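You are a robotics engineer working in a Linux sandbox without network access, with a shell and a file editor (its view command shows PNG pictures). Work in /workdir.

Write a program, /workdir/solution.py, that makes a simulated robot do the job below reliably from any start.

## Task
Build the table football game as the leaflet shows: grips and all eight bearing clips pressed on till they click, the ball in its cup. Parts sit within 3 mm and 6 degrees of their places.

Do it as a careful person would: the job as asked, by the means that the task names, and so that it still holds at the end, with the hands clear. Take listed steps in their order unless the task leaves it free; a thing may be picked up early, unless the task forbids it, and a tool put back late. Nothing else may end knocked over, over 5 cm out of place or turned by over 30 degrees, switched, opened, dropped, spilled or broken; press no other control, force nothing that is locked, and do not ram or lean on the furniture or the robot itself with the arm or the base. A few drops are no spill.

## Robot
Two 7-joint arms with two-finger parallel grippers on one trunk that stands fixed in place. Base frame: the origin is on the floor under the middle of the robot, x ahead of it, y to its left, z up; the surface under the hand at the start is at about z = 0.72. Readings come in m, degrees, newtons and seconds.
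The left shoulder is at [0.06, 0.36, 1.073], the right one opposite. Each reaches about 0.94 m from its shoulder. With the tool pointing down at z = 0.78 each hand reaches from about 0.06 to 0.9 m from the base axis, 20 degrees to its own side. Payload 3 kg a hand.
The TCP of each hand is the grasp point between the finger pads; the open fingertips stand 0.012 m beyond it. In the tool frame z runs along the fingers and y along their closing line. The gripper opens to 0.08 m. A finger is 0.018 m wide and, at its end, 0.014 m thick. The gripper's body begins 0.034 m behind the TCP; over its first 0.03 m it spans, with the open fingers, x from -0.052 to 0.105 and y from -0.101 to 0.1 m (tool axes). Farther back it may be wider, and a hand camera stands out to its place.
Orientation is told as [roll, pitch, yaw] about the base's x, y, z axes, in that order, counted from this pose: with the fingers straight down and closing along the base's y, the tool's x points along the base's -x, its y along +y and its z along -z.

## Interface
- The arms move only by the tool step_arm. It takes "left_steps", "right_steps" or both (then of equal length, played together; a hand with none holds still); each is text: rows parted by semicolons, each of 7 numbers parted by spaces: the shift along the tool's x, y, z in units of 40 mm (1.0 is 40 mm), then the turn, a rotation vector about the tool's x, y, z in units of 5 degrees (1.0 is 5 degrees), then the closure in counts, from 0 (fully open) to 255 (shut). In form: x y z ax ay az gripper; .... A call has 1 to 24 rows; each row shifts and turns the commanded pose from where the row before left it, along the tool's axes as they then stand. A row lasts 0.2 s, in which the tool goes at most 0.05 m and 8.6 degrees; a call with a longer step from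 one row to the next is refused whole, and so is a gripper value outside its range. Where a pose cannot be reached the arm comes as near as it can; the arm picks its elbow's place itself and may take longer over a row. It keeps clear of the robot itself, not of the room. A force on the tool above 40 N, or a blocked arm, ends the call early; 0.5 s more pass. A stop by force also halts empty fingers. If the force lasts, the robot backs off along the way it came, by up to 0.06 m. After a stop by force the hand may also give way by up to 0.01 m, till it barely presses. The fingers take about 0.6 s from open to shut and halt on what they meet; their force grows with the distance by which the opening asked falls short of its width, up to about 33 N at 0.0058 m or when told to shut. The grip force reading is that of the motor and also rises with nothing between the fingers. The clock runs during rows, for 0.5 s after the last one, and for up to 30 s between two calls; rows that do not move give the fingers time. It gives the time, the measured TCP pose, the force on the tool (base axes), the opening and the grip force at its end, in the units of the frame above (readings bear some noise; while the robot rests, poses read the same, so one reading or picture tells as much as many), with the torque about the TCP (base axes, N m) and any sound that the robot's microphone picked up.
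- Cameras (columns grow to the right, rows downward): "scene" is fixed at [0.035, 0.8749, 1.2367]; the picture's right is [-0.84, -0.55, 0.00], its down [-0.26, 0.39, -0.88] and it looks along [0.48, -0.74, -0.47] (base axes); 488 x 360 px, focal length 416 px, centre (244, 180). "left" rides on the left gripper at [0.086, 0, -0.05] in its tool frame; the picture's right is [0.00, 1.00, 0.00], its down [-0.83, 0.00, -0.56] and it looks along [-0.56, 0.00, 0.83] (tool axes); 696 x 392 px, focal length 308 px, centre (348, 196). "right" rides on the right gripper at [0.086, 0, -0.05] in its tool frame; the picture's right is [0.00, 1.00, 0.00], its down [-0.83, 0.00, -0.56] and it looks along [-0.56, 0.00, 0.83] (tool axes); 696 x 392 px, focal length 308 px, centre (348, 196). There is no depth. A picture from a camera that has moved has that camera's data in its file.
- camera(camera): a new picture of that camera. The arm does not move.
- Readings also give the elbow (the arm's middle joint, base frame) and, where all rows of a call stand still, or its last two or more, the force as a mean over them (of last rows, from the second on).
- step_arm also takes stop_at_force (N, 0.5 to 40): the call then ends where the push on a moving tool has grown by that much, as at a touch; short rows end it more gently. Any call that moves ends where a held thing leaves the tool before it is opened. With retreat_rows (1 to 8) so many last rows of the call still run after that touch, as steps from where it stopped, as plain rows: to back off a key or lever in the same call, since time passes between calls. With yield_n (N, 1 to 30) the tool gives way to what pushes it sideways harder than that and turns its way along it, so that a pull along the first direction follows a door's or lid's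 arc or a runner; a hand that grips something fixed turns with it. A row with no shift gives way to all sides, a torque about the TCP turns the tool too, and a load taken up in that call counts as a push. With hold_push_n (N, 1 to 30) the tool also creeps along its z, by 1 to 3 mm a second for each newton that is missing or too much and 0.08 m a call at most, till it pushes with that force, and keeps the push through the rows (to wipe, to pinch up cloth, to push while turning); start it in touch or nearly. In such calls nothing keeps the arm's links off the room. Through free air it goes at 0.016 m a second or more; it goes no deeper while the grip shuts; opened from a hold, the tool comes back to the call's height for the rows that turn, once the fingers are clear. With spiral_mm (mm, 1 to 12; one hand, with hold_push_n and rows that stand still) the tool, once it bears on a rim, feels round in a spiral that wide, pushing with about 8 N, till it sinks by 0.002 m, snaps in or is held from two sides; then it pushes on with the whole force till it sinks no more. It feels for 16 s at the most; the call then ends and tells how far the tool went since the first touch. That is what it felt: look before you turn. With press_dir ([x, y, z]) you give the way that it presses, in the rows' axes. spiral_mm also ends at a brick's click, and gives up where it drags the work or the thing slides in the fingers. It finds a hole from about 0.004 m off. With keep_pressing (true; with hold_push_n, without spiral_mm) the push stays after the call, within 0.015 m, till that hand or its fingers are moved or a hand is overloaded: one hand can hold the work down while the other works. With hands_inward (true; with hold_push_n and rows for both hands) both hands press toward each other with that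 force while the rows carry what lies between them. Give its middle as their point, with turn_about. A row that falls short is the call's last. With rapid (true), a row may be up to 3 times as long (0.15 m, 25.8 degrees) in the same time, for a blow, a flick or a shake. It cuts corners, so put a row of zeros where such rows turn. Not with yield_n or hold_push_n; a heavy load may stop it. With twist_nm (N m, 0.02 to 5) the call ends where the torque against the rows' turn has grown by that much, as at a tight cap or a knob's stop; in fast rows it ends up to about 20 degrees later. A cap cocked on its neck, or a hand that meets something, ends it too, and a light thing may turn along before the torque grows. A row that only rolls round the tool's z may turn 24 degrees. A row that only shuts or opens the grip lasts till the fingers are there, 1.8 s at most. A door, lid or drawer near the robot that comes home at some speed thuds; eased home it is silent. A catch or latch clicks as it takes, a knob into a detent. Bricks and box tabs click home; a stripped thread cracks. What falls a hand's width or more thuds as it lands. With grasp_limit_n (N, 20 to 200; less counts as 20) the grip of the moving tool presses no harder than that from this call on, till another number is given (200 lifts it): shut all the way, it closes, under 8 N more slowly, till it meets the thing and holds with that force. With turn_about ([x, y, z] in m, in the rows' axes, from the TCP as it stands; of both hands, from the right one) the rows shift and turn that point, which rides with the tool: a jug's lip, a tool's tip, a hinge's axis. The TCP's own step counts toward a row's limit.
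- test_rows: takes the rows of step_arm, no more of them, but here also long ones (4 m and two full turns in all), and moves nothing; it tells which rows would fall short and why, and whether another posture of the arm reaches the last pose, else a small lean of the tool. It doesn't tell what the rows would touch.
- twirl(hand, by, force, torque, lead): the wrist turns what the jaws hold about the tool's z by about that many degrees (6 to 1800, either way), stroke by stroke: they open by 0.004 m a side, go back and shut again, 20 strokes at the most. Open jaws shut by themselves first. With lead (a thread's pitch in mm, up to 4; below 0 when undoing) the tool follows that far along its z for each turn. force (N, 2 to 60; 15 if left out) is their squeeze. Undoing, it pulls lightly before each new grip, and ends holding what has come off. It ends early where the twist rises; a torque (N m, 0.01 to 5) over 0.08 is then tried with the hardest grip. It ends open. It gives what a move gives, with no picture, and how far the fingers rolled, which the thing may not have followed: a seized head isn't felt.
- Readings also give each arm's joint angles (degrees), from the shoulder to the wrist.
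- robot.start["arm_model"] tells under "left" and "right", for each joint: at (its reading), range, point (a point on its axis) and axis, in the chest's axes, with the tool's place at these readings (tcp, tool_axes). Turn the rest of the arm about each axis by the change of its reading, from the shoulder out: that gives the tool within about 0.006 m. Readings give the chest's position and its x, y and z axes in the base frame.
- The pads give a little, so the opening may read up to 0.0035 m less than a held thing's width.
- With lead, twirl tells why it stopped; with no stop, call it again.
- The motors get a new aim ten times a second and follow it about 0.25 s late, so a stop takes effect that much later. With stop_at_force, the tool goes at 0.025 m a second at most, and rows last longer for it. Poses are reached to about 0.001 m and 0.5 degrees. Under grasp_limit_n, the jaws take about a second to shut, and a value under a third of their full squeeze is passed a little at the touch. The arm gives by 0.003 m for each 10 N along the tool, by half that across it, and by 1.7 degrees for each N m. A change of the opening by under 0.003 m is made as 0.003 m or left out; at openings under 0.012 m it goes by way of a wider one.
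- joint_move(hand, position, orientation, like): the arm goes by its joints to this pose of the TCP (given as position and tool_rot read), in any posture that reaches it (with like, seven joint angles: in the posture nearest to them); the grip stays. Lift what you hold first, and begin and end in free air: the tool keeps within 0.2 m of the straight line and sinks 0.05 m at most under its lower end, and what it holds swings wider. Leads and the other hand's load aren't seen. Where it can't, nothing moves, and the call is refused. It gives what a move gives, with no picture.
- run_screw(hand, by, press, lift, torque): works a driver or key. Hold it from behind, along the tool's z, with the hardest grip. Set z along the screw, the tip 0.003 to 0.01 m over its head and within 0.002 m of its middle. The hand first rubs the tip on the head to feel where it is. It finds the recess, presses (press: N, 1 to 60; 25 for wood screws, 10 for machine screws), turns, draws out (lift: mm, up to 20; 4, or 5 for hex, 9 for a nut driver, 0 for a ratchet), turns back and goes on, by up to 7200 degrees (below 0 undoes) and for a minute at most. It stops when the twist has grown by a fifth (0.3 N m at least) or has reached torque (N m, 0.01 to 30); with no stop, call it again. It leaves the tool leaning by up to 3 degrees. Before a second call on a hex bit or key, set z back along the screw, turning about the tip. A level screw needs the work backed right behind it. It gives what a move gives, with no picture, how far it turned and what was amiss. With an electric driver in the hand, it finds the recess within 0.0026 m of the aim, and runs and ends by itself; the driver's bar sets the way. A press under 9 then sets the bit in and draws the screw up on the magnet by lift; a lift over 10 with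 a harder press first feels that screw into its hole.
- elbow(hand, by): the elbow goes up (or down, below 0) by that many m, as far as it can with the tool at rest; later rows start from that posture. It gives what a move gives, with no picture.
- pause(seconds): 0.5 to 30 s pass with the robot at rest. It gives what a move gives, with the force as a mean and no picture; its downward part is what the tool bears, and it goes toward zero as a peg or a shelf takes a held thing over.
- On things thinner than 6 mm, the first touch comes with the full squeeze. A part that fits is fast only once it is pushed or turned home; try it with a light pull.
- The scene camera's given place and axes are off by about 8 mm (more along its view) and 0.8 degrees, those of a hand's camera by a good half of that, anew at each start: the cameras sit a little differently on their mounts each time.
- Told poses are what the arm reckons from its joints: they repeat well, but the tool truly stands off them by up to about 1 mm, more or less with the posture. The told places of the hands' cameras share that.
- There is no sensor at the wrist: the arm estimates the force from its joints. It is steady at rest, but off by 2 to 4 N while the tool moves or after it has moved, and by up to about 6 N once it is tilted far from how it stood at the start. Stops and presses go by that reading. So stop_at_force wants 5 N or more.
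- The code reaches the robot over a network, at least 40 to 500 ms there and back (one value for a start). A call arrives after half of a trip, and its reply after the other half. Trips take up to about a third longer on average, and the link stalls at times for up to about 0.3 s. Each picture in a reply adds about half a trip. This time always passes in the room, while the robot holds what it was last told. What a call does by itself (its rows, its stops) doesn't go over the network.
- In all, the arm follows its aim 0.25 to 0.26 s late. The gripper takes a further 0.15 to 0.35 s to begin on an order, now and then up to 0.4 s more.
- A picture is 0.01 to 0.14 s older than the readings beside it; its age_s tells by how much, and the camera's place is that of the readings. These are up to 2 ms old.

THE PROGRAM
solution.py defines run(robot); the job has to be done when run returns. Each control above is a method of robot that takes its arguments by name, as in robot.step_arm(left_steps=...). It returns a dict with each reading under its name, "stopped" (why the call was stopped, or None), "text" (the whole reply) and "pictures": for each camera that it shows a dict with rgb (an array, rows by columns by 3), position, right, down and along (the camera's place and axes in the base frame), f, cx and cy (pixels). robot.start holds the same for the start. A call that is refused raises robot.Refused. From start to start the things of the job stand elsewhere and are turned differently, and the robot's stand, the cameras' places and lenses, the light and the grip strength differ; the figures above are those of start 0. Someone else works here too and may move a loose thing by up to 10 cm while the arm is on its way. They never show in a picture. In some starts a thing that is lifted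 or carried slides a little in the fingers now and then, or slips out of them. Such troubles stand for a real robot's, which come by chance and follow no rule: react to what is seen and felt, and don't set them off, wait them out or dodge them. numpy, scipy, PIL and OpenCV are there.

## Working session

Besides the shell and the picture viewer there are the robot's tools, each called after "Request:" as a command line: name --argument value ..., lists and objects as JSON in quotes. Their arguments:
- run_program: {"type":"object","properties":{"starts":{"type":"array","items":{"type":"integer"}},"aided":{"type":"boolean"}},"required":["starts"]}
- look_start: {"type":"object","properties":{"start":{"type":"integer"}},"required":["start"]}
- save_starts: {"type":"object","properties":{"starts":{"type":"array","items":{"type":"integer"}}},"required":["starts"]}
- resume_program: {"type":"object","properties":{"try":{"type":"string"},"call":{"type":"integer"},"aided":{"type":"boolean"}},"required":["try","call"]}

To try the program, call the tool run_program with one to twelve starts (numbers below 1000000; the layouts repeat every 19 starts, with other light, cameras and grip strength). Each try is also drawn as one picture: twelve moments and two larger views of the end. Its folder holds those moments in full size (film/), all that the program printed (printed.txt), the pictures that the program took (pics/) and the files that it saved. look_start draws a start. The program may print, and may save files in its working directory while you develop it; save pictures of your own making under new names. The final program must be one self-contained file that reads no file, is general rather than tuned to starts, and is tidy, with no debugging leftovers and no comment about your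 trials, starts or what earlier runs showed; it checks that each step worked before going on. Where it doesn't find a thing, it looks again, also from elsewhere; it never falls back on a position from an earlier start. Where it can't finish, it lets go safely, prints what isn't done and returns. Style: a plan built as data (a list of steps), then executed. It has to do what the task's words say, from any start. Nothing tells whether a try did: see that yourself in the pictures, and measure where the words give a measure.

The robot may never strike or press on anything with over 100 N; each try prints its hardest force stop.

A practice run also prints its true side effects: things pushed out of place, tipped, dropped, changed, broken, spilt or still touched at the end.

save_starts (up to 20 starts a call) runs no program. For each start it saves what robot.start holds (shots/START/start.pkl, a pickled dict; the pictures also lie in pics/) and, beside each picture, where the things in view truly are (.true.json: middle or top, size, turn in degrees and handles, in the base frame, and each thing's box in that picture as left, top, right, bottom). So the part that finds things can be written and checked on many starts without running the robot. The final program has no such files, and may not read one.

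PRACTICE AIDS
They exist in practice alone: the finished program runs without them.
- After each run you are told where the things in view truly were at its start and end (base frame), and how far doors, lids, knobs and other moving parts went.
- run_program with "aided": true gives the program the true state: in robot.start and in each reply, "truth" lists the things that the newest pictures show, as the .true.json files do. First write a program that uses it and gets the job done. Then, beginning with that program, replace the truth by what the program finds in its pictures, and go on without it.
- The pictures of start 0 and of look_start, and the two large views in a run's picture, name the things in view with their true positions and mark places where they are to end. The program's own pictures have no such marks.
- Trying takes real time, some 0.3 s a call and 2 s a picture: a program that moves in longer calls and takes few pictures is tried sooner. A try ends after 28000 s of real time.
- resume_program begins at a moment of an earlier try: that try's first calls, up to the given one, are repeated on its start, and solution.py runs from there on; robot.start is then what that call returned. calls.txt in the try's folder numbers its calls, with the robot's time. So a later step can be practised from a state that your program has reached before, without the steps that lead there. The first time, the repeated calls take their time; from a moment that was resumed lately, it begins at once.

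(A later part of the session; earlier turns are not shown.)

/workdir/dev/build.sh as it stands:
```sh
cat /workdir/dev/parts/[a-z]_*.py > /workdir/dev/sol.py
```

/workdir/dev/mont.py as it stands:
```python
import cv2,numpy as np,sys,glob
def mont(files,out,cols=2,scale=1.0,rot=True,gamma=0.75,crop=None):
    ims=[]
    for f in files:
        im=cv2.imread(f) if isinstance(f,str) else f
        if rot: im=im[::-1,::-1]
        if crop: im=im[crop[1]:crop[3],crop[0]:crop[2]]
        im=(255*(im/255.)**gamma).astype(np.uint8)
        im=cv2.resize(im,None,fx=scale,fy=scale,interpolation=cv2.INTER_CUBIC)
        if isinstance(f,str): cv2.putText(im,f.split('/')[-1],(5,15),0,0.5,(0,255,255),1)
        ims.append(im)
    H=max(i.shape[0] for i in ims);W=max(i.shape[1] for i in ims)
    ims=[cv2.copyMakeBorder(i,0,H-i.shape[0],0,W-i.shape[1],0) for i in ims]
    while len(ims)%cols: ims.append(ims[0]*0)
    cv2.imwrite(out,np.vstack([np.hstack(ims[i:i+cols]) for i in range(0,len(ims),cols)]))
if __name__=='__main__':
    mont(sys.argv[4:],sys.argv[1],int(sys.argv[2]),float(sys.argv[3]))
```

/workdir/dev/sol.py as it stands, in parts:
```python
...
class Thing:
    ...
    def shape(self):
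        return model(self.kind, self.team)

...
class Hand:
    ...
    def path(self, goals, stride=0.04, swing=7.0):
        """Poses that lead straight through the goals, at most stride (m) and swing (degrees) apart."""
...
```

View /tmp/a.png

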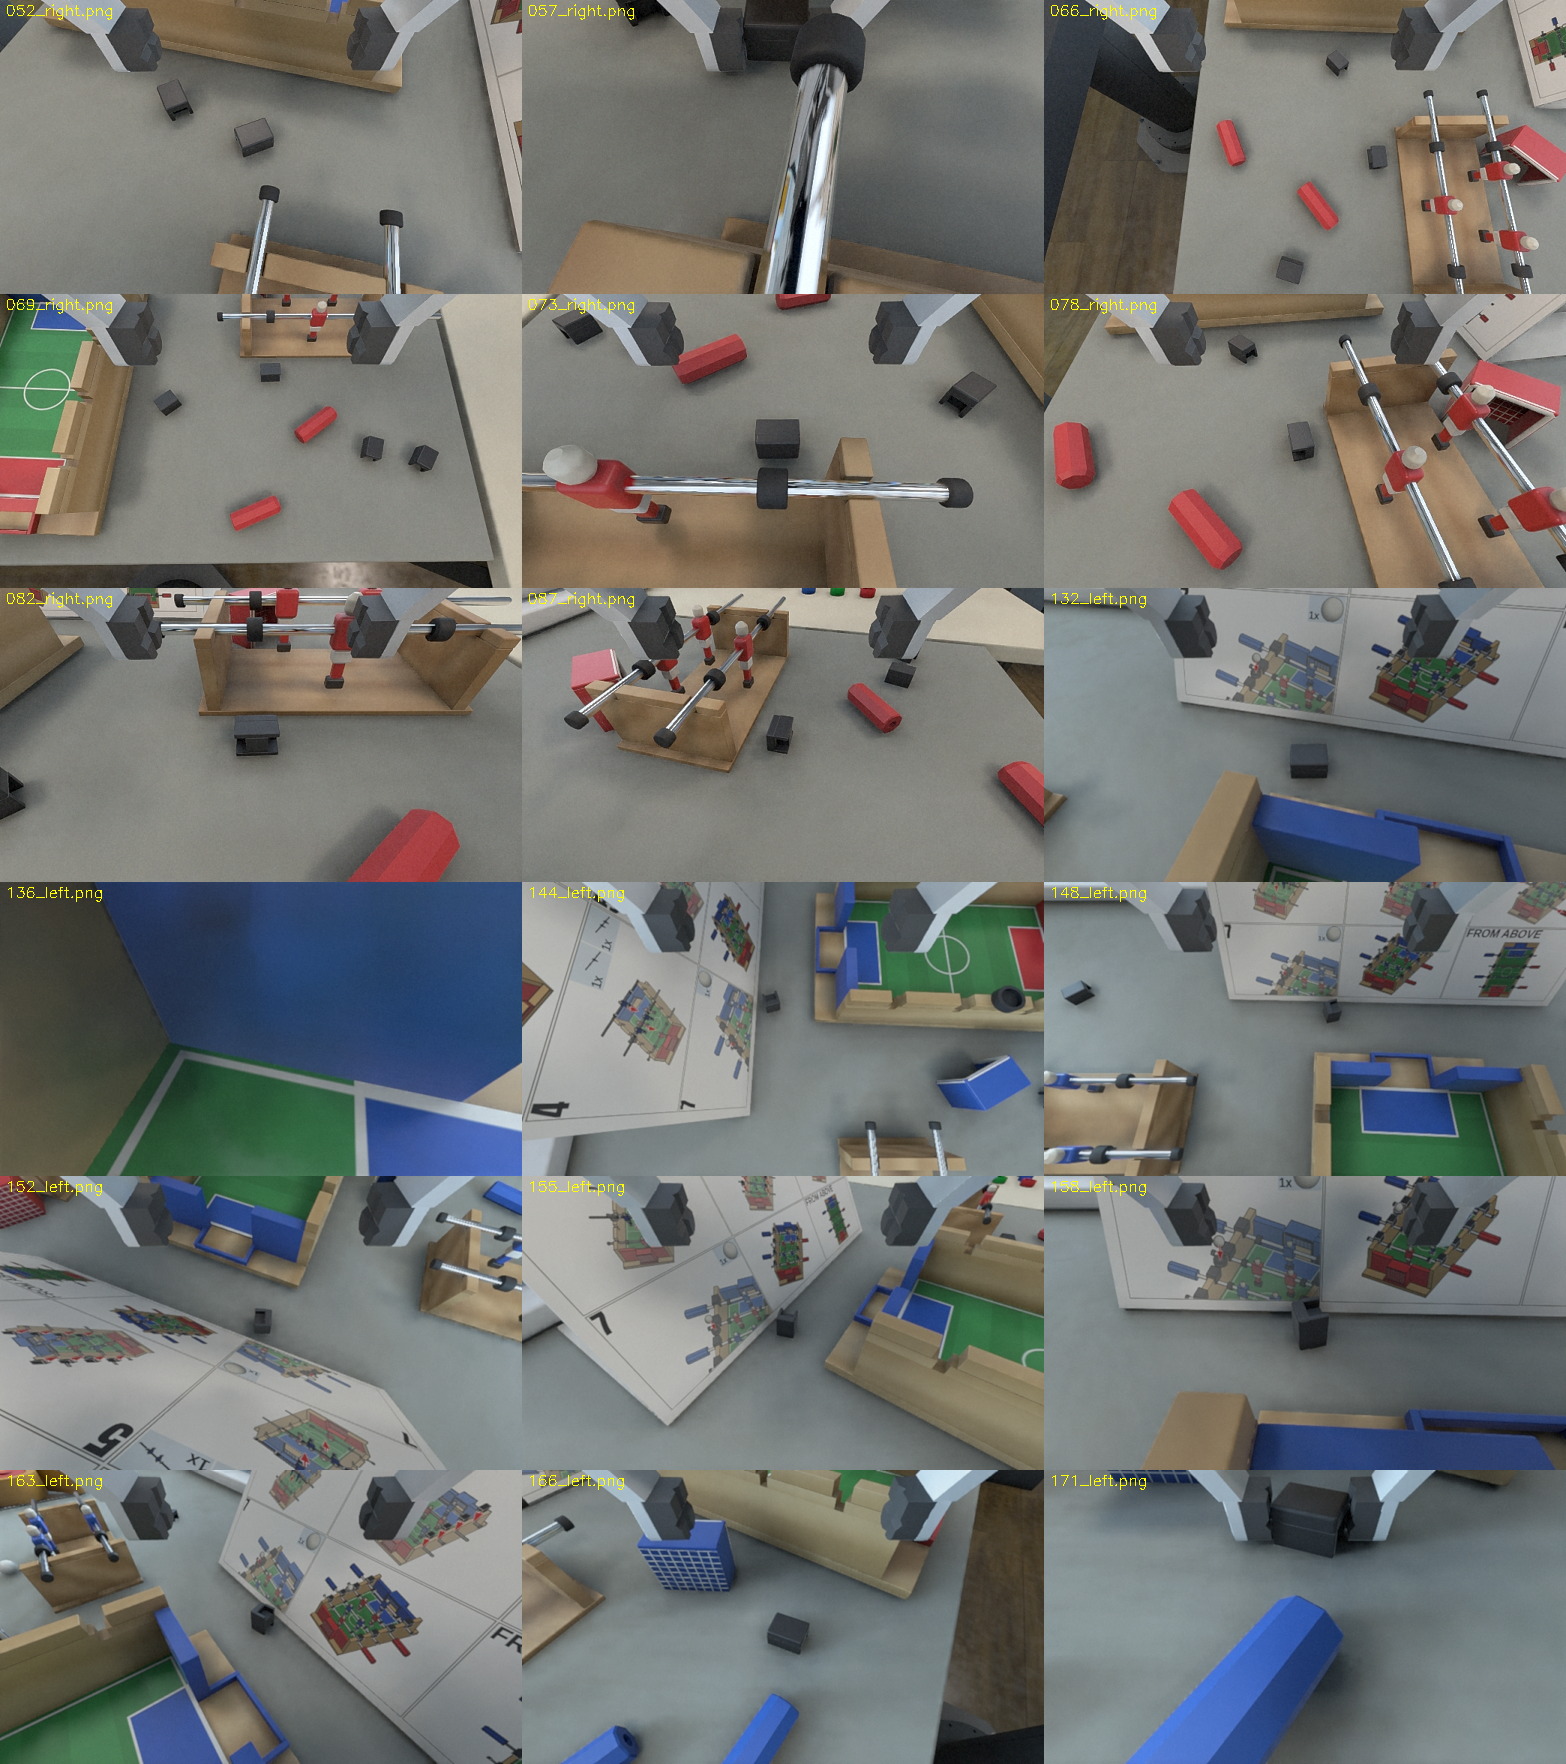

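```bash
cd /workdir; P=runs/035_start411/pics; L=$(ls $P/*.png | sed 's/.*\///' | sort -n); echo $L | wc -w; echo $L | tr ' ' '\n' | tail -150 | tr '\n' ' '
```

```text
488
1708_left.png 1711_left.png 1714_left.png 1717_left.png 1720_left.png 1723_left.png 1728_right.png 1731_right.png 1736_left.png 1740_left.png 1745_right.png 1748_right.png 1753_left.png 1756_left.png 1761_right.png 1764_right.png 1769_left.png 1772_left.png 1777_right.png 1780_right.png 1785_left.png 1788_left.png 1793_right.png 1796_right.png 1800_right.png 1803_right.png 1808_left.png 1811_left.png 1814_left.png 1817_left.png 1822_right.png 1825_right.png 1831_left.png 1834_left.png 1837_left.png 1840_left.png 1843_left.png 1846_left.png 1851_right.png 1854_right.png 1859_left.png 1862_left.png 1867_right.png 1870_right.png 1875_left.png 1878_left.png 1883_right.png 1886_right.png 1891_left.png 1894_left.png 1899_right.png 1902_right.png 1907_left.png 1910_left.png 1915_right.png 1918_right.png 1924_left.png 1927_left.png 1930_left.png 1933_left.png 1938_right.png 1941_right.png 1946_left.png 1949_left.png 1952_left.png 1955_left.png 1958_left.png 1961_left.png 1966_right.png 1969_right.png 1974_left.png 1977_left.png 1982_right.png 1985_right.png 1990_left.png 1993_left.png 1998_right.png 2001_right.png 2006_left.png 2009_left.png 2015_right.png 2018_right.png 2023_left.png 2026_left.png 2031_right.png 2034_right.png 2038_right.png 2041_right.png 2046_left.png 2049_left.png 2052_left.png 2055_left.png 2060_right.png 2063_right.png 2068_left.png 2071_left.png 2074_left.png 2077_left.png 2080_left.png 2083_left.png 2088_right.png 2091_right.png 2096_left.png 2099_left.png 2104_right.png 2107_right.png 2113_left.png 2116_left.png 2121_right.png 2124_right.png 2129_left.png 2132_left.png 2137_right.png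 2140_right.png 2145_left.png 2148_left.png 2153_right.png 2156_right.png 2161_left.png 2164_left.png 2167_left.png 2170_left.png 2175_right.png 2178_right.png 2183_left.png 2186_left.png 2189_left.png 2192_left.png 2195_left.png 2198_left.png 2203_right.png 2206_right.png 2211_left.png 2214_left.png 2220_right.png 2223_right.png 2228_left.png 2231_left.png 2236_right.png 2239_right.png 2244_left.png 2247_left.png 2252_right.png 2255_right.png 2260_left.png 2263_left.png 2268_right.png 2271_right.png 2275_right.png 2278_right.png 
```

```bash
cd /workdir; P=runs/035_start411/pics; L=$(ls $P/*.png | sed 's/.*\///' | sort -n); echo $L | tr ' ' '\n' | sed -n 150,260p | tr '\n' ' '
```

```text
992_right.png 995_right.png 1001_left.png 1004_left.png 1007_left.png 1010_left.png 1013_left.png 1016_left.png 1021_right.png 1024_right.png 1027_right.png 1030_right.png 1033_right.png 1036_right.png 1041_left.png 1044_left.png 1048_left.png 1051_left.png 1054_left.png 1057_left.png 1060_left.png 1063_left.png 1066_left.png 1069_left.png 1074_right.png 1077_right.png 1082_left.png 1085_left.png 1088_left.png 1091_left.png 1094_left.png 1098_left.png 1103_right.png 1106_right.png 1111_left.png 1114_left.png 1119_right.png 1122_right.png 1127_left.png 1130_left.png 1135_right.png 1138_right.png 1143_left.png 1146_left.png 1152_right.png 1155_right.png 1160_left.png 1163_left.png 1168_right.png 1171_right.png 1176_left.png 1179_left.png 1182_left.png 1185_left.png 1190_right.png 1193_right.png 1198_left.png 1202_left.png 1205_left.png 1208_left.png 1211_left.png 1214_left.png 1217_left.png 1220_left.png 1223_left.png 1226_left.png 1231_right.png 1234_right.png 1239_left.png 1242_left.png 1247_right.png 1250_right.png 1256_left.png 1259_left.png 1264_right.png 1267_right.png 1272_left.png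 1275_left.png 1280_right.png 1283_right.png 1288_left.png 1291_left.png 1296_right.png 1299_right.png 1303_right.png 1306_right.png 1311_left.png 1315_left.png 1318_left.png 1321_left.png 1326_right.png 1329_right.png 1334_left.png 1337_left.png 1340_left.png 1343_left.png 1346_left.png 1349_left.png 1354_right.png 1357_right.png 1362_left.png 1365_left.png 1370_right.png 1373_right.png 1379_left.png 1382_left.png 1387_right.png 1390_right.png 1395_left.png 1398_left.png 1403_right.png 
```

```bash
cd /workdir; P=runs/035_start411/pics; L=$(ls $P/*.png | sed 's/.*\///' | sort -n); echo $L | tr ' ' '\n' | sed -n 125,150p | tr '\n' ' '; python dev/mont.py /tmp/a.png 3 0.75 $(for n in $(echo $L | tr ' ' '\n' | sed -n 133,156p); do echo $P/$n; done)
```

```text
876_left.png 887_left.png 890_left.png 901_left.png 904_left.png 907_left.png 910_left.png 922_left.png 925_left.png 928_left.png 931_left.png 934_left.png 938_left.png 947_right.png 950_right.png 955_left.png 959_left.png 964_right.png 967_right.png 972_left.png 975_left.png 978_left.png 981_left.png 986_right.png 989_right.png 992_right.png 
```

View /tmp/a.png

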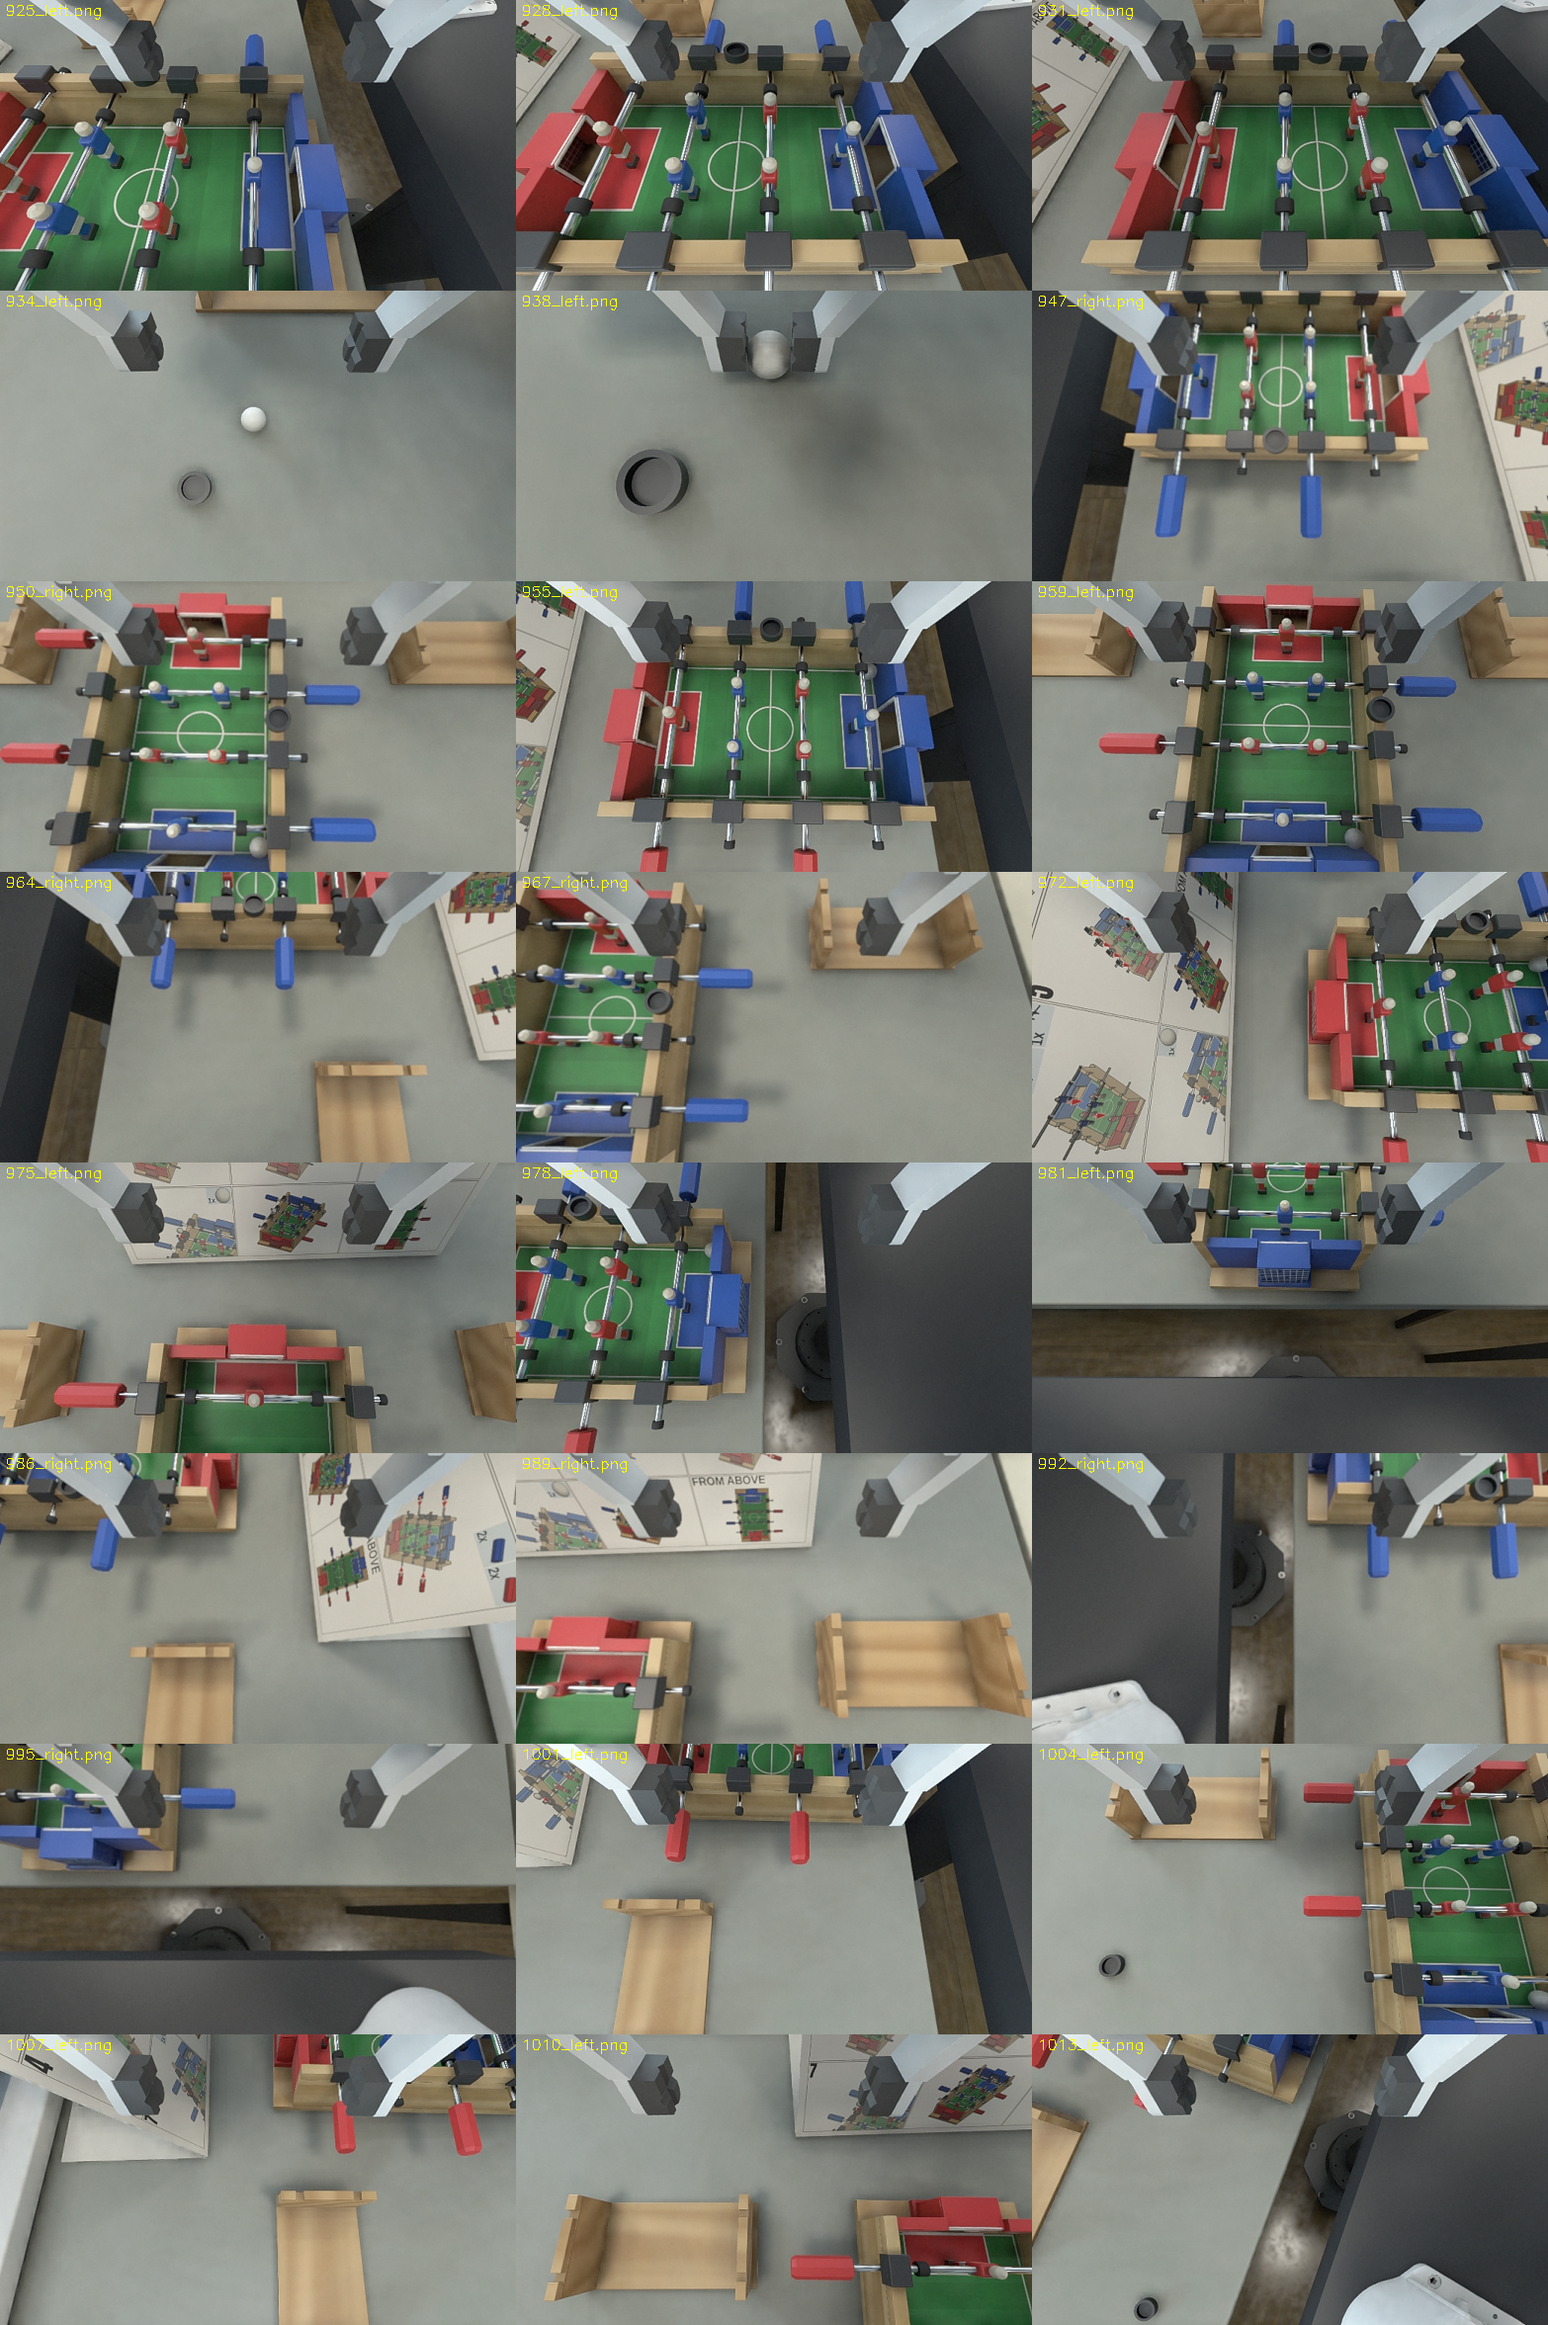

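```bash
cd /workdir; export OMP_NUM_THREADS=1 OPENBLAS_NUM_THREADS=1; sh dev/build.sh
run(){ echo "== $1"; python dev/endcheck.py 035_start$1 $2 $3 $4 7; }
( run 400 559 -84 -94; run 402 584 -49 -96; run 403 563 -1 -93; run 404 554 -36 -88; run 405 557 81 -91 ) > /tmp/e1.txt 2>&1 &
( run 406 617 64 -90; run 407 666 13 -90; run 408 672 38 -96; run 409 548 -56 -86; run 410 599 -44 88 ) > /tmp/e2.txt 2>&1; wait; cat /tmp/e1.txt /tmp/e2.txt
```

```text
== 400
847_left 0.69 rk   0.6mm   2.6deg 0.80 145 | bs  -2.5mm  -0.1deg 0.33 190 | rs   1.7mm  -0.1deg 0.42 213 | bk  -1.4mm   0.4deg 0.72 119
852_left 0.71 rk   0.7mm   2.7deg 0.75 143 | bs  -3.2mm  -0.2deg 0.70 192 | rs   1.7mm  -0.2deg 0.68 212 | bk  -1.4mm   0.5deg 0.70 120
859_right 0.79 rk  -0.4mm   1.8deg 0.73 120 | bs  -0.8mm  -0.1deg 0.83 235 | rs   0.3mm   0.3deg 0.84 149 | bk  -0.3mm   1.0deg 0.78 136
862_right 0.78 rk  -0.6mm   2.8deg 0.80 130 | bs  -0.7mm   0.7deg 0.81 150 | rs   0.3mm  -0.2deg 0.84 246 | bk  -0.4mm  -0.4deg 0.71 119
865_right 0.84 rk  -0.9mm   3.5deg 0.83 102 | bs  -1.0mm   0.2deg 0.82 255 | rs   0.6mm   0.1deg 0.77 297 | bk  -0.1mm  -2.4deg 0.62  69
868_right 0.86 rk  -0.5mm   0.4deg 0.71  93 | bs  -1.1mm   0.0deg 0.75 289 | rs   0.5mm   0.1deg 0.79 253 | bk   0.4mm   1.3deg 0.82  92
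== 402
800_right 0.89 rk  -0.3mm  -2.2deg 0.72 121 | bs   0.2mm   0.1deg 0.83 229 | rs  -0.6mm  -0.2deg 0.80 139 | bk  -0.7mm   1.8deg 0.74 127
803_right 0.89 rk  -0.8mm  -1.5deg 0.83 117 | bs   0.5mm   0.6deg 0.78 147 | rs  -0.2mm   0.1deg 0.84 224 | bk  -0.9mm   0.4deg 0.63 125
806_right 0.89 rk  -0.9mm  -2.4deg 0.80  99 | bs   0.0mm   0.2deg 0.79 246 | rs   0.0mm   0.2deg 0.75 285 | bk  -0.2mm  -2.2deg 0.58  78
809_right 0.91 rk  -0.3mm  -2.6deg 0.76  84 | bs  -0.2mm   0.1deg 0.77 287 | rs   0.0mm   0.3deg 0.82 246 | bk  -0.3mm   2.4deg 0.82  89
== 403
789_left 0.66 rk   0.4mm   1.7deg 0.81 143 | bs  -2.4mm   0.1deg 0.31 180 | rs   1.7mm   0.4deg 0.39 204 | bk  -1.6mm   0.5deg 0.72 118
795_left 0.70 rk   0.4mm   1.9deg 0.72 143 | bs  -4.0mm  -0.1deg 0.68 186 | rs   2.0mm  -0.5deg 0.68 208 | bk  -1.3mm   0.5deg 0.66 121
801_right 0.86 rk  -0.5mm   1.2deg 0.74 130 | bs  -1.4mm  -0.1deg 0.84 239 | rs   0.4mm  -0.3deg 0.84 158 | bk   0.2mm   0.9deg 0.81 125
804_right 0.85 rk  -0.9mm   2.0deg 0.81 129 | bs  -1.2mm   1.0deg 0.82 204 | rs   0.6mm  -0.4deg 0.86 250 | bk  -0.3mm  -0.3deg 0.73 120
809_left 0.91 rk   0.0mm   2.6deg 0.87  90 | bs  -2.4mm   0.1deg 0.82 237 | rs   1.6mm  -0.3deg 0.80 272 | bk  -1.3mm  -1.5deg 0.66 101
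814_right 0.86 rk  -0.6mm  -0.2deg 0.79  93 | bs  -1.9mm   0.2deg 0.79 292 | rs   1.1mm  -0.4deg 0.81 250 | bk  -0.6mm   1.4deg 0.81 101
== 404
791_left 0.94 rk   0.6mm  11.5deg 0.91  27 | bs  -0.5mm   0.2deg 0.85 176 | rs   0.9mm  -0.0deg 0.86 331 | bk  -0.8mm   0.7deg 0.71 125
796_left 0.93 rk   0.6mm   1.6deg 0.91  28 | bs  -0.5mm   0.3deg 0.85 174 | rs   0.8mm  -0.2deg 0.84 336 | bk  -0.9mm   0.6deg 0.71 122
802_right 0.92 rk   0.0mm   0.9deg 0.74 127 | bs   0.1mm   0.1deg 0.85 229 | rs  -0.5mm   0.0deg 0.81 152 | bk   0.0mm   1.5deg 0.73 123
805_right 0.92 rk  -0.6mm   1.7deg 0.81 123 | bs   0.6mm   0.1deg 0.82 146 | rs  -0.1mm  -0.3deg 0.85 236 | bk  -0.3mm   0.7deg 0.67 126
808_right 0.95 rk  -0.2mm   2.5deg 0.88  87 | bs  -0.1mm   0.2deg 0.81 242 | rs   0.3mm   0.1deg 0.76 286 | bk   0.1mm  -1.8deg 0.62  79
811_right 0.93 rk  -0.1mm  -0.2deg 0.65  88 | bs  -0.2mm   0.1deg 0.79 288 | rs   0.2mm  -0.0deg 0.82 248 | bk  -0.1mm   2.3deg 0.84  98
== 405
999_left 0.63 rk   0.6mm  -1.0deg 0.71 127 | bs  -1.7mm   0.4deg 0.46 203 | rs  -0.4mm  -1.0deg 0.60 198 | bk   0.7mm   2.2deg 0.76 134
1004_left 0.65 rk   0.6mm  -1.2deg 0.45 125 | bs  -1.5mm   0.1deg 0.83 207 | rs  -0.4mm  -0.8deg 0.44 200 | bk   0.7mm   2.3deg 0.77 137
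1008_left 0.90 rk   0.4mm  -1.4deg 0.81 122 | bs  -0.8mm   0.1deg 0.85 221 | rs   0.2mm   0.1deg 0.84 145 | bk   1.0mm   1.5deg 0.81 114
1011_left 0.92 rk   0.6mm  -0.6deg 0.86 117 | bs  -1.1mm  -0.2deg 0.82 147 | rs  -0.1mm   0.1deg 0.88 222 | bk   1.3mm   1.0deg 0.73 125
1014_left 0.92 rk   0.2mm  -1.5deg 0.89  88 | bs  -0.3mm   0.2deg 0.81 243 | rs  -0.5mm   0.1deg 0.79 281 | bk   0.9mm  -1.0deg 0.71  90
1017_left 0.91 rk   0.3mm  -2.4deg 0.81  79 | bs  -0.4mm   0.1deg 0.79 289 | rs  -0.4mm   0.0deg 0.79 244 | bk   1.2mm   2.7deg 0.86  94
== 406
896_left 0.66 rk  -0.4mm -34.6deg 0.45 111 | bs  -0.9mm   1.0deg 0.25 200 | rs  -0.1mm   0.6deg 0.85 200 | bk  -0.8mm  -0.9deg 0.80 140
901_left 0.73 rk  -0.4mm  -1.8deg 0.62 121 | bs  -0.6mm   0.3deg 0.71 200 | rs  -0.3mm   0.6deg 0.85 203 | bk  -0.9mm  -0.9deg 0.81 141
905_left 0.89 rk  -0.0mm  -2.3deg 0.79 122 | bs   0.1mm   0.4deg 0.84 219 | rs   0.0mm  -0.5deg 0.80 137 | bk  -0.1mm  -1.0deg 0.79 115
908_left 0.92 rk   0.1mm  -1.3deg 0.86 116 | bs  -0.1mm   1.5deg 0.80 188 | rs  -0.2mm  -0.1deg 0.84 226 | bk  -0.1mm  -1.7deg 0.66 124
911_left 0.89 rk  -0.7mm  -2.6deg 0.84  99 | bs   0.4mm   0.6deg 0.82 239 | rs  -0.5mm  -0.0deg 0.77 276 | bk   0.0mm  -2.0deg 0.70  89
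914_left 0.89 rk  -0.3mm  -2.0deg 0.74  95 | bs   0.4mm   0.4deg 0.78 279 | rs  -0.4mm  -0.1deg 0.81 238 | bk   0.4mm  -0.4deg 0.78  69
== 407
940_left 0.81 rk   0.9mm   1.1deg 0.79 117 | bs   0.1mm  -0.2deg 0.88 210 | rs  -0.1mm  -0.0deg 0.80 132 | bk  -0.4mm  -1.0deg 0.80 111
943_left 0.79 rk   1.2mm   2.4deg 0.83 112 | bs   0.1mm   0.6deg 0.77 178 | rs  -0.3mm   0.2deg 0.86 210 | bk  -0.3mm  -1.7deg 0.65 118
946_left 0.89 rk   0.6mm   2.8deg 0.85  67 | bs   0.6mm   0.1deg 0.80 227 | rs  -0.7mm   0.0deg 0.77 265 | bk  -0.3mm  -2.3deg 0.65 100
949_left 0.80 rk   1.0mm  -0.0deg 0.70  94 | bs   0.6mm  -0.0deg 0.76 270 | rs  -0.6mm  -0.2deg 0.84 231 | bk   0.3mm  -1.2deg 0.81  62
== 408
859_left 0.90 rk   0.2mm  -0.3deg 0.85 176 | bs   0.2mm   0.5deg 0.89 274 | rs  -1.5mm   2.7deg 0.77 319 | bk  -0.0mm  -1.6deg 0.57  66
864_left 0.91 rk   0.1mm  -0.4deg 0.86 181 | bs   0.1mm   0.5deg 0.89 275 | rs  -1.6mm   2.7deg 0.71 327 | bk   5.9mm  39.9deg 0.23  43
868_left 0.90 rk   0.2mm  -1.3deg 0.77 121 | bs  -0.0mm   0.0deg 0.86 219 | rs  -1.1mm   3.9deg 0.85 189 | bk  -0.3mm   0.5deg 0.80 113
871_left 0.93 rk   0.6mm  -0.2deg 0.86 115 | bs  -0.3mm  -0.2deg 0.83 139 | rs  -1.3mm   2.7deg 0.88 224 | bk   0.2mm  -0.2deg 0.71 125
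874_left 0.93 rk   0.3mm  -0.7deg 0.85  72 | bs   0.4mm   0.1deg 0.84 240 | rs  -1.7mm   2.8deg 0.83 281 | bk  -0.2mm  -1.5deg 0.69  92
877_left 0.93 rk   0.3mm  -1.6deg 0.73  90 | bs   0.4mm   0.2deg 0.79 280 | rs  -1.5mm   2.7deg 0.80 244 | bk  -0.3mm   1.8deg 0.87  81
== 409
981_left 0.67 rk   1.2mm  -0.8deg 0.83 139 | bs  -3.2mm   0.1deg 0.28 184 | rs   1.4mm  -0.0deg 0.39 204 | bk  -1.2mm   0.8deg 0.78 114
987_left 0.70 rk   1.2mm  -0.6deg 0.74 141 | bs  -3.7mm   0.0deg 0.69 183 | rs   1.4mm  -0.6deg 0.61 207 | bk  -1.4mm   1.0deg 0.68 117
993_right 0.85 rk  -0.4mm  -1.1deg 0.73 118 | bs  -1.0mm  -0.0deg 0.81 227 | rs  -0.3mm  -0.2deg 0.80 146 | bk   0.6mm   1.3deg 0.78 125
996_right 0.86 rk  -0.7mm  -0.5deg 0.81 120 | bs  -0.6mm   0.3deg 0.79 147 | rs   0.1mm  -0.2deg 0.82 237 | bk   0.3mm   0.1deg 0.68 121
999_right 0.85 rk  -0.1mm  -0.4deg 0.70 101 | bs  -1.2mm   0.2deg 0.80 253 | rs   0.4mm  -0.0deg 0.74 301 | bk   0.4mm  -2.2deg 0.56  71
1002_right 0.88 rk  -0.1mm  -1.7deg 0.70  87 | bs  -1.6mm   0.2deg 0.74 295 | rs   0.3mm   0.1deg 0.81 248 | bk   0.2mm   1.8deg 0.84  95
== 410
1041_left 0.73 rk  -1.7mm  12.6deg 0.28 124 | bs   1.0mm   0.5deg 0.62 240 | rs   0.9mm  -0.3deg 0.73 292 | bk  -1.6mm  -0.3deg 0.77 131
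1046_left 0.72 rk  -1.3mm  -5.4deg 0.57 133 | bs   1.3mm   0.4deg 0.66 236 | rs   0.9mm  -0.2deg 0.73 291 | bk  -1.6mm  -0.2deg 0.77 132
1052_right 0.84 rk  -0.7mm  -4.5deg 0.63 119 | bs   1.0mm  -0.2deg 0.81 226 | rs   1.2mm   0.3deg 0.71 145 | bk  -0.7mm  -0.0deg 0.83 119
1055_right 0.78 rk  -0.1mm  -3.1deg 0.78 120 | bs   0.9mm   0.9deg 0.71 150 | rs   0.6mm  -0.5deg 0.80 226 | bk  -0.5mm  -1.2deg 0.67 124
1058_right 0.89 rk  -0.1mm  -4.2deg 0.62  99 | bs   1.3mm   0.4deg 0.75 241 | rs   0.4mm  -0.4deg 0.71 275 | bk  -0.5mm  -1.8deg 0.55  95
1061_right 0.90 rk  -0.5mm  -5.0deg 0.64  79 | bs   1.3mm  -0.6deg 0.66 292 | rs   0.4mm   0.1deg 0.79 241 | bk  -0.7mm  -0.0deg 0.74  70
```

```bash
cd /workdir; python - <<'E'
import cv2,glob,numpy as np,sys
sys.path.insert(0,'dev')
ims=[]
for s in (400,402,403,404,405,406,407,408,409,410):
    im=cv2.imread(f'runs/035_start{s}/film.png'); 
    if s==400: print(im.shape)
    ims.append(im)
H,W=ims[0].shape[:2]
cv2.imwrite('/tmp/a.png',cv2.resize(ims[1],None,fx=0.8,fy=0.8))
E
ls runs/035_start402/film
```

```text
(1000, 1280, 3)
00_0s.png
01_37s.png
02_94s.png
03_137s.png
04_194s.png
05_271s.png
06_434s.png
07_598s.png
08_778s.png
09_913s.png
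10_1067s.png
11_1213s.png
```

View /tmp/a.png

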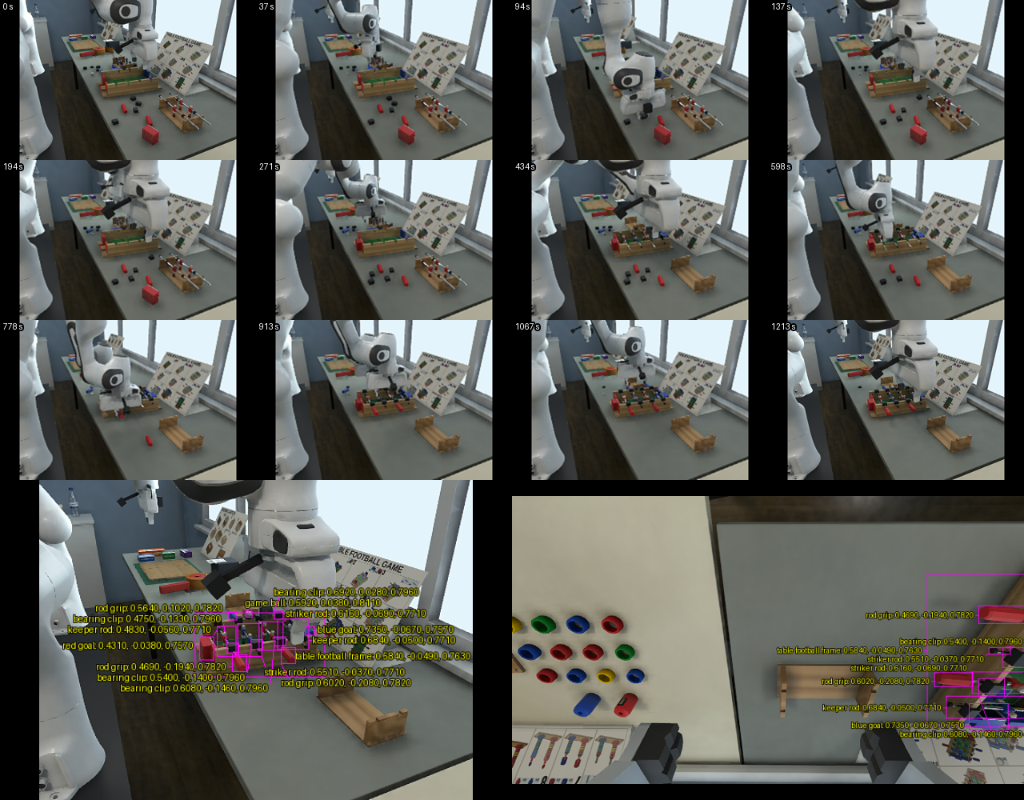

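```bash
cd /workdir; python dev/mont.py /tmp/a.png 2 1.0 $(for s in 400 402 403 404 405 406 407 408 409 410; do ls runs/035_start$s/pics/*.png | awk -F/ '{print $NF+0, $0}' | sort -n | tail -1 | cut -d' ' -f2; done)
```

```text
(no output)
```

View /tmp/a.png

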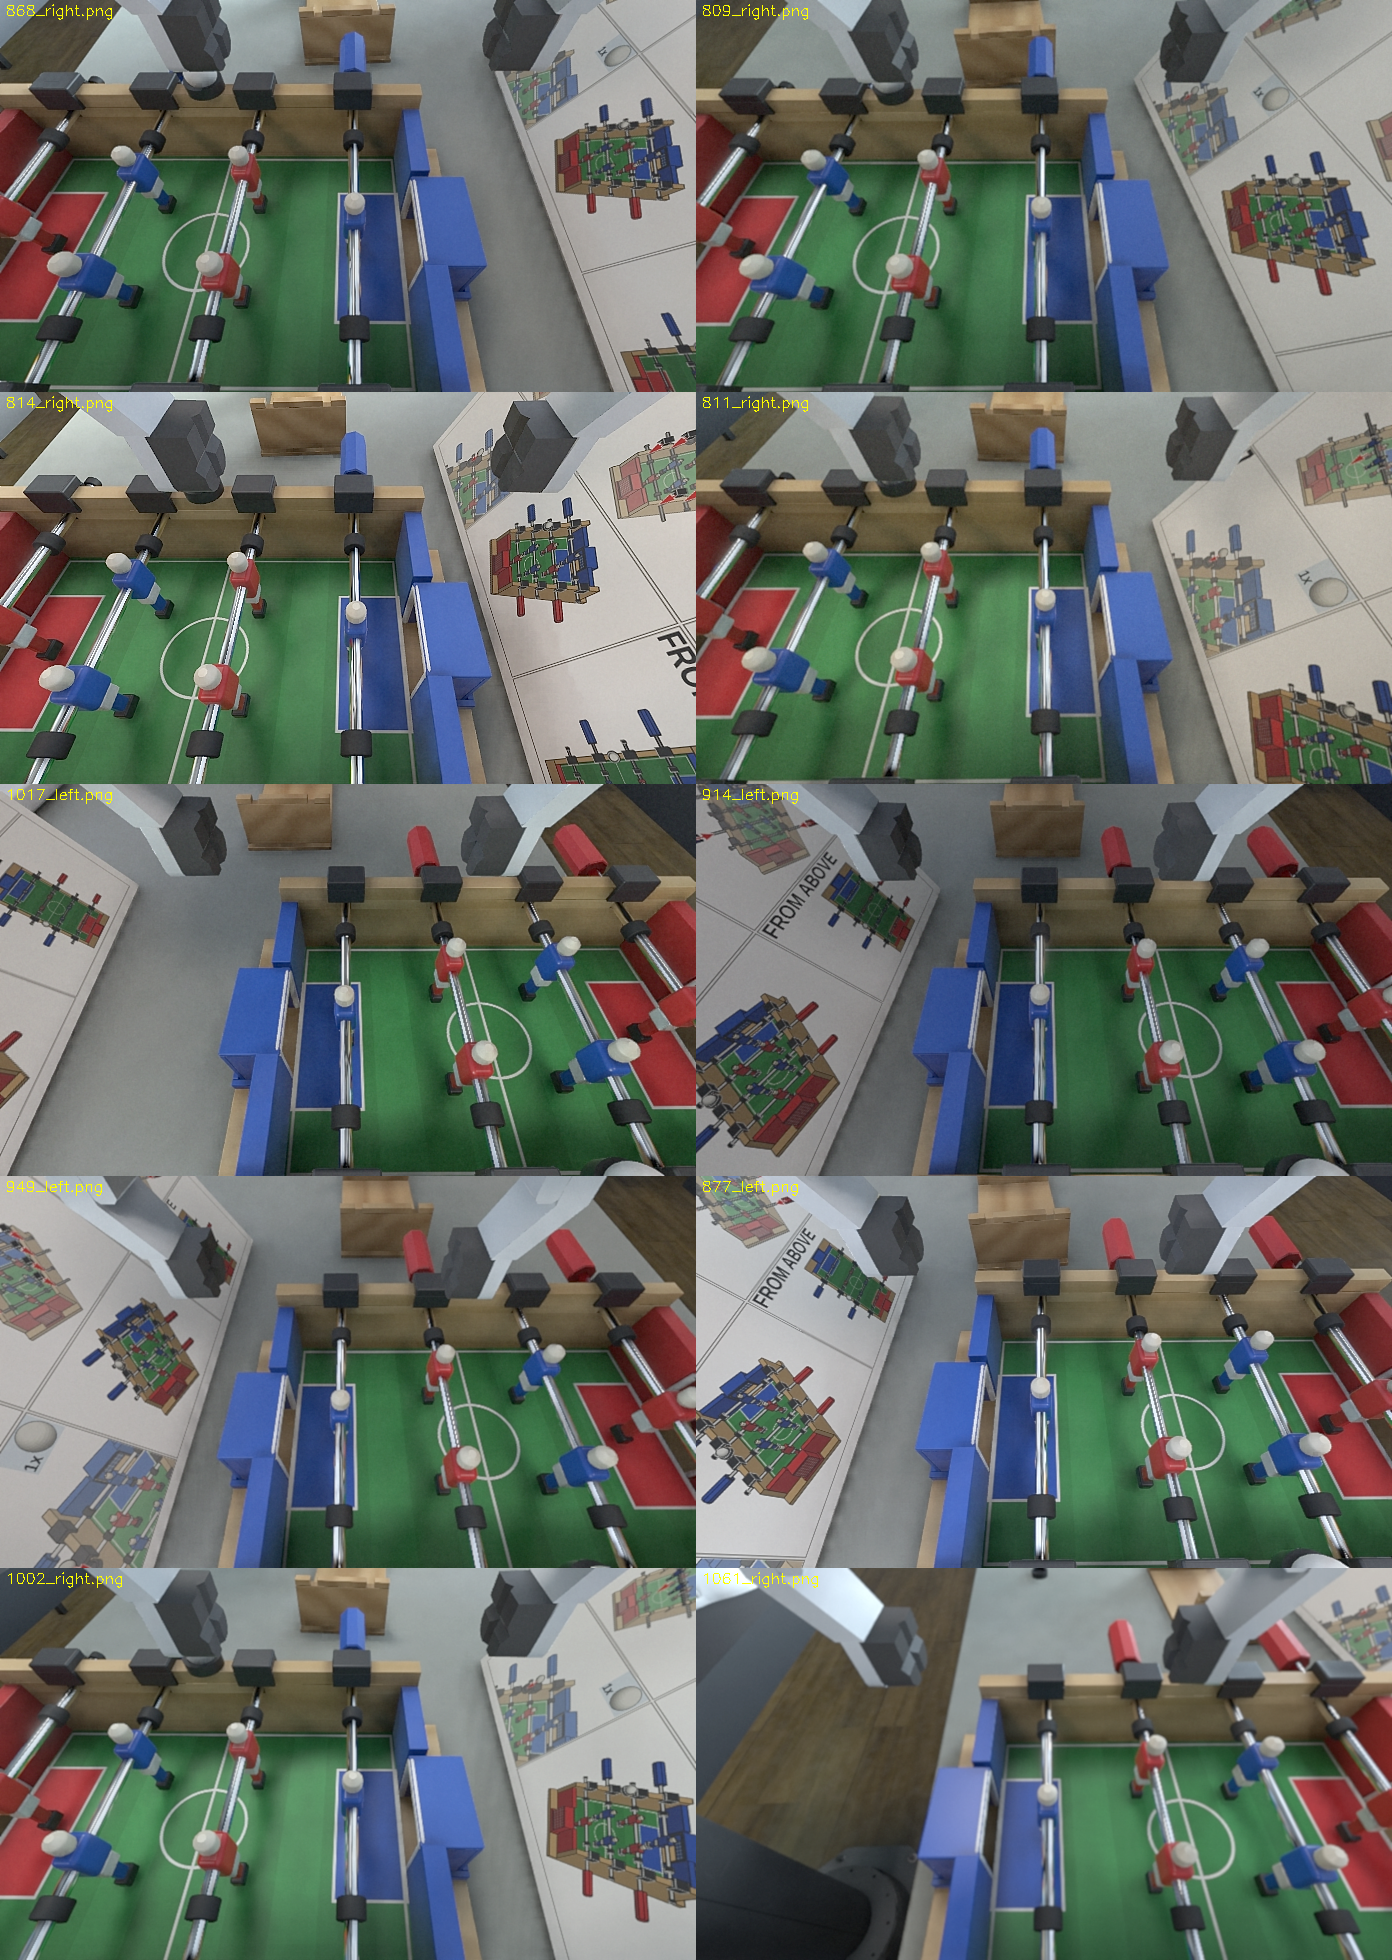

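```bash
cd /workdir; python dev/mont.py /tmp/a.png 2 1.0 $(for s in 400 402 403 404 405 406 407 408 409 410; do ls runs/035_start$s/pics/*.png | awk -F/ '{print $NF+0, $0}' | sort -n | tail -4 | head -1 | cut -d' ' -f2; done)
```

```text
(no output)
```

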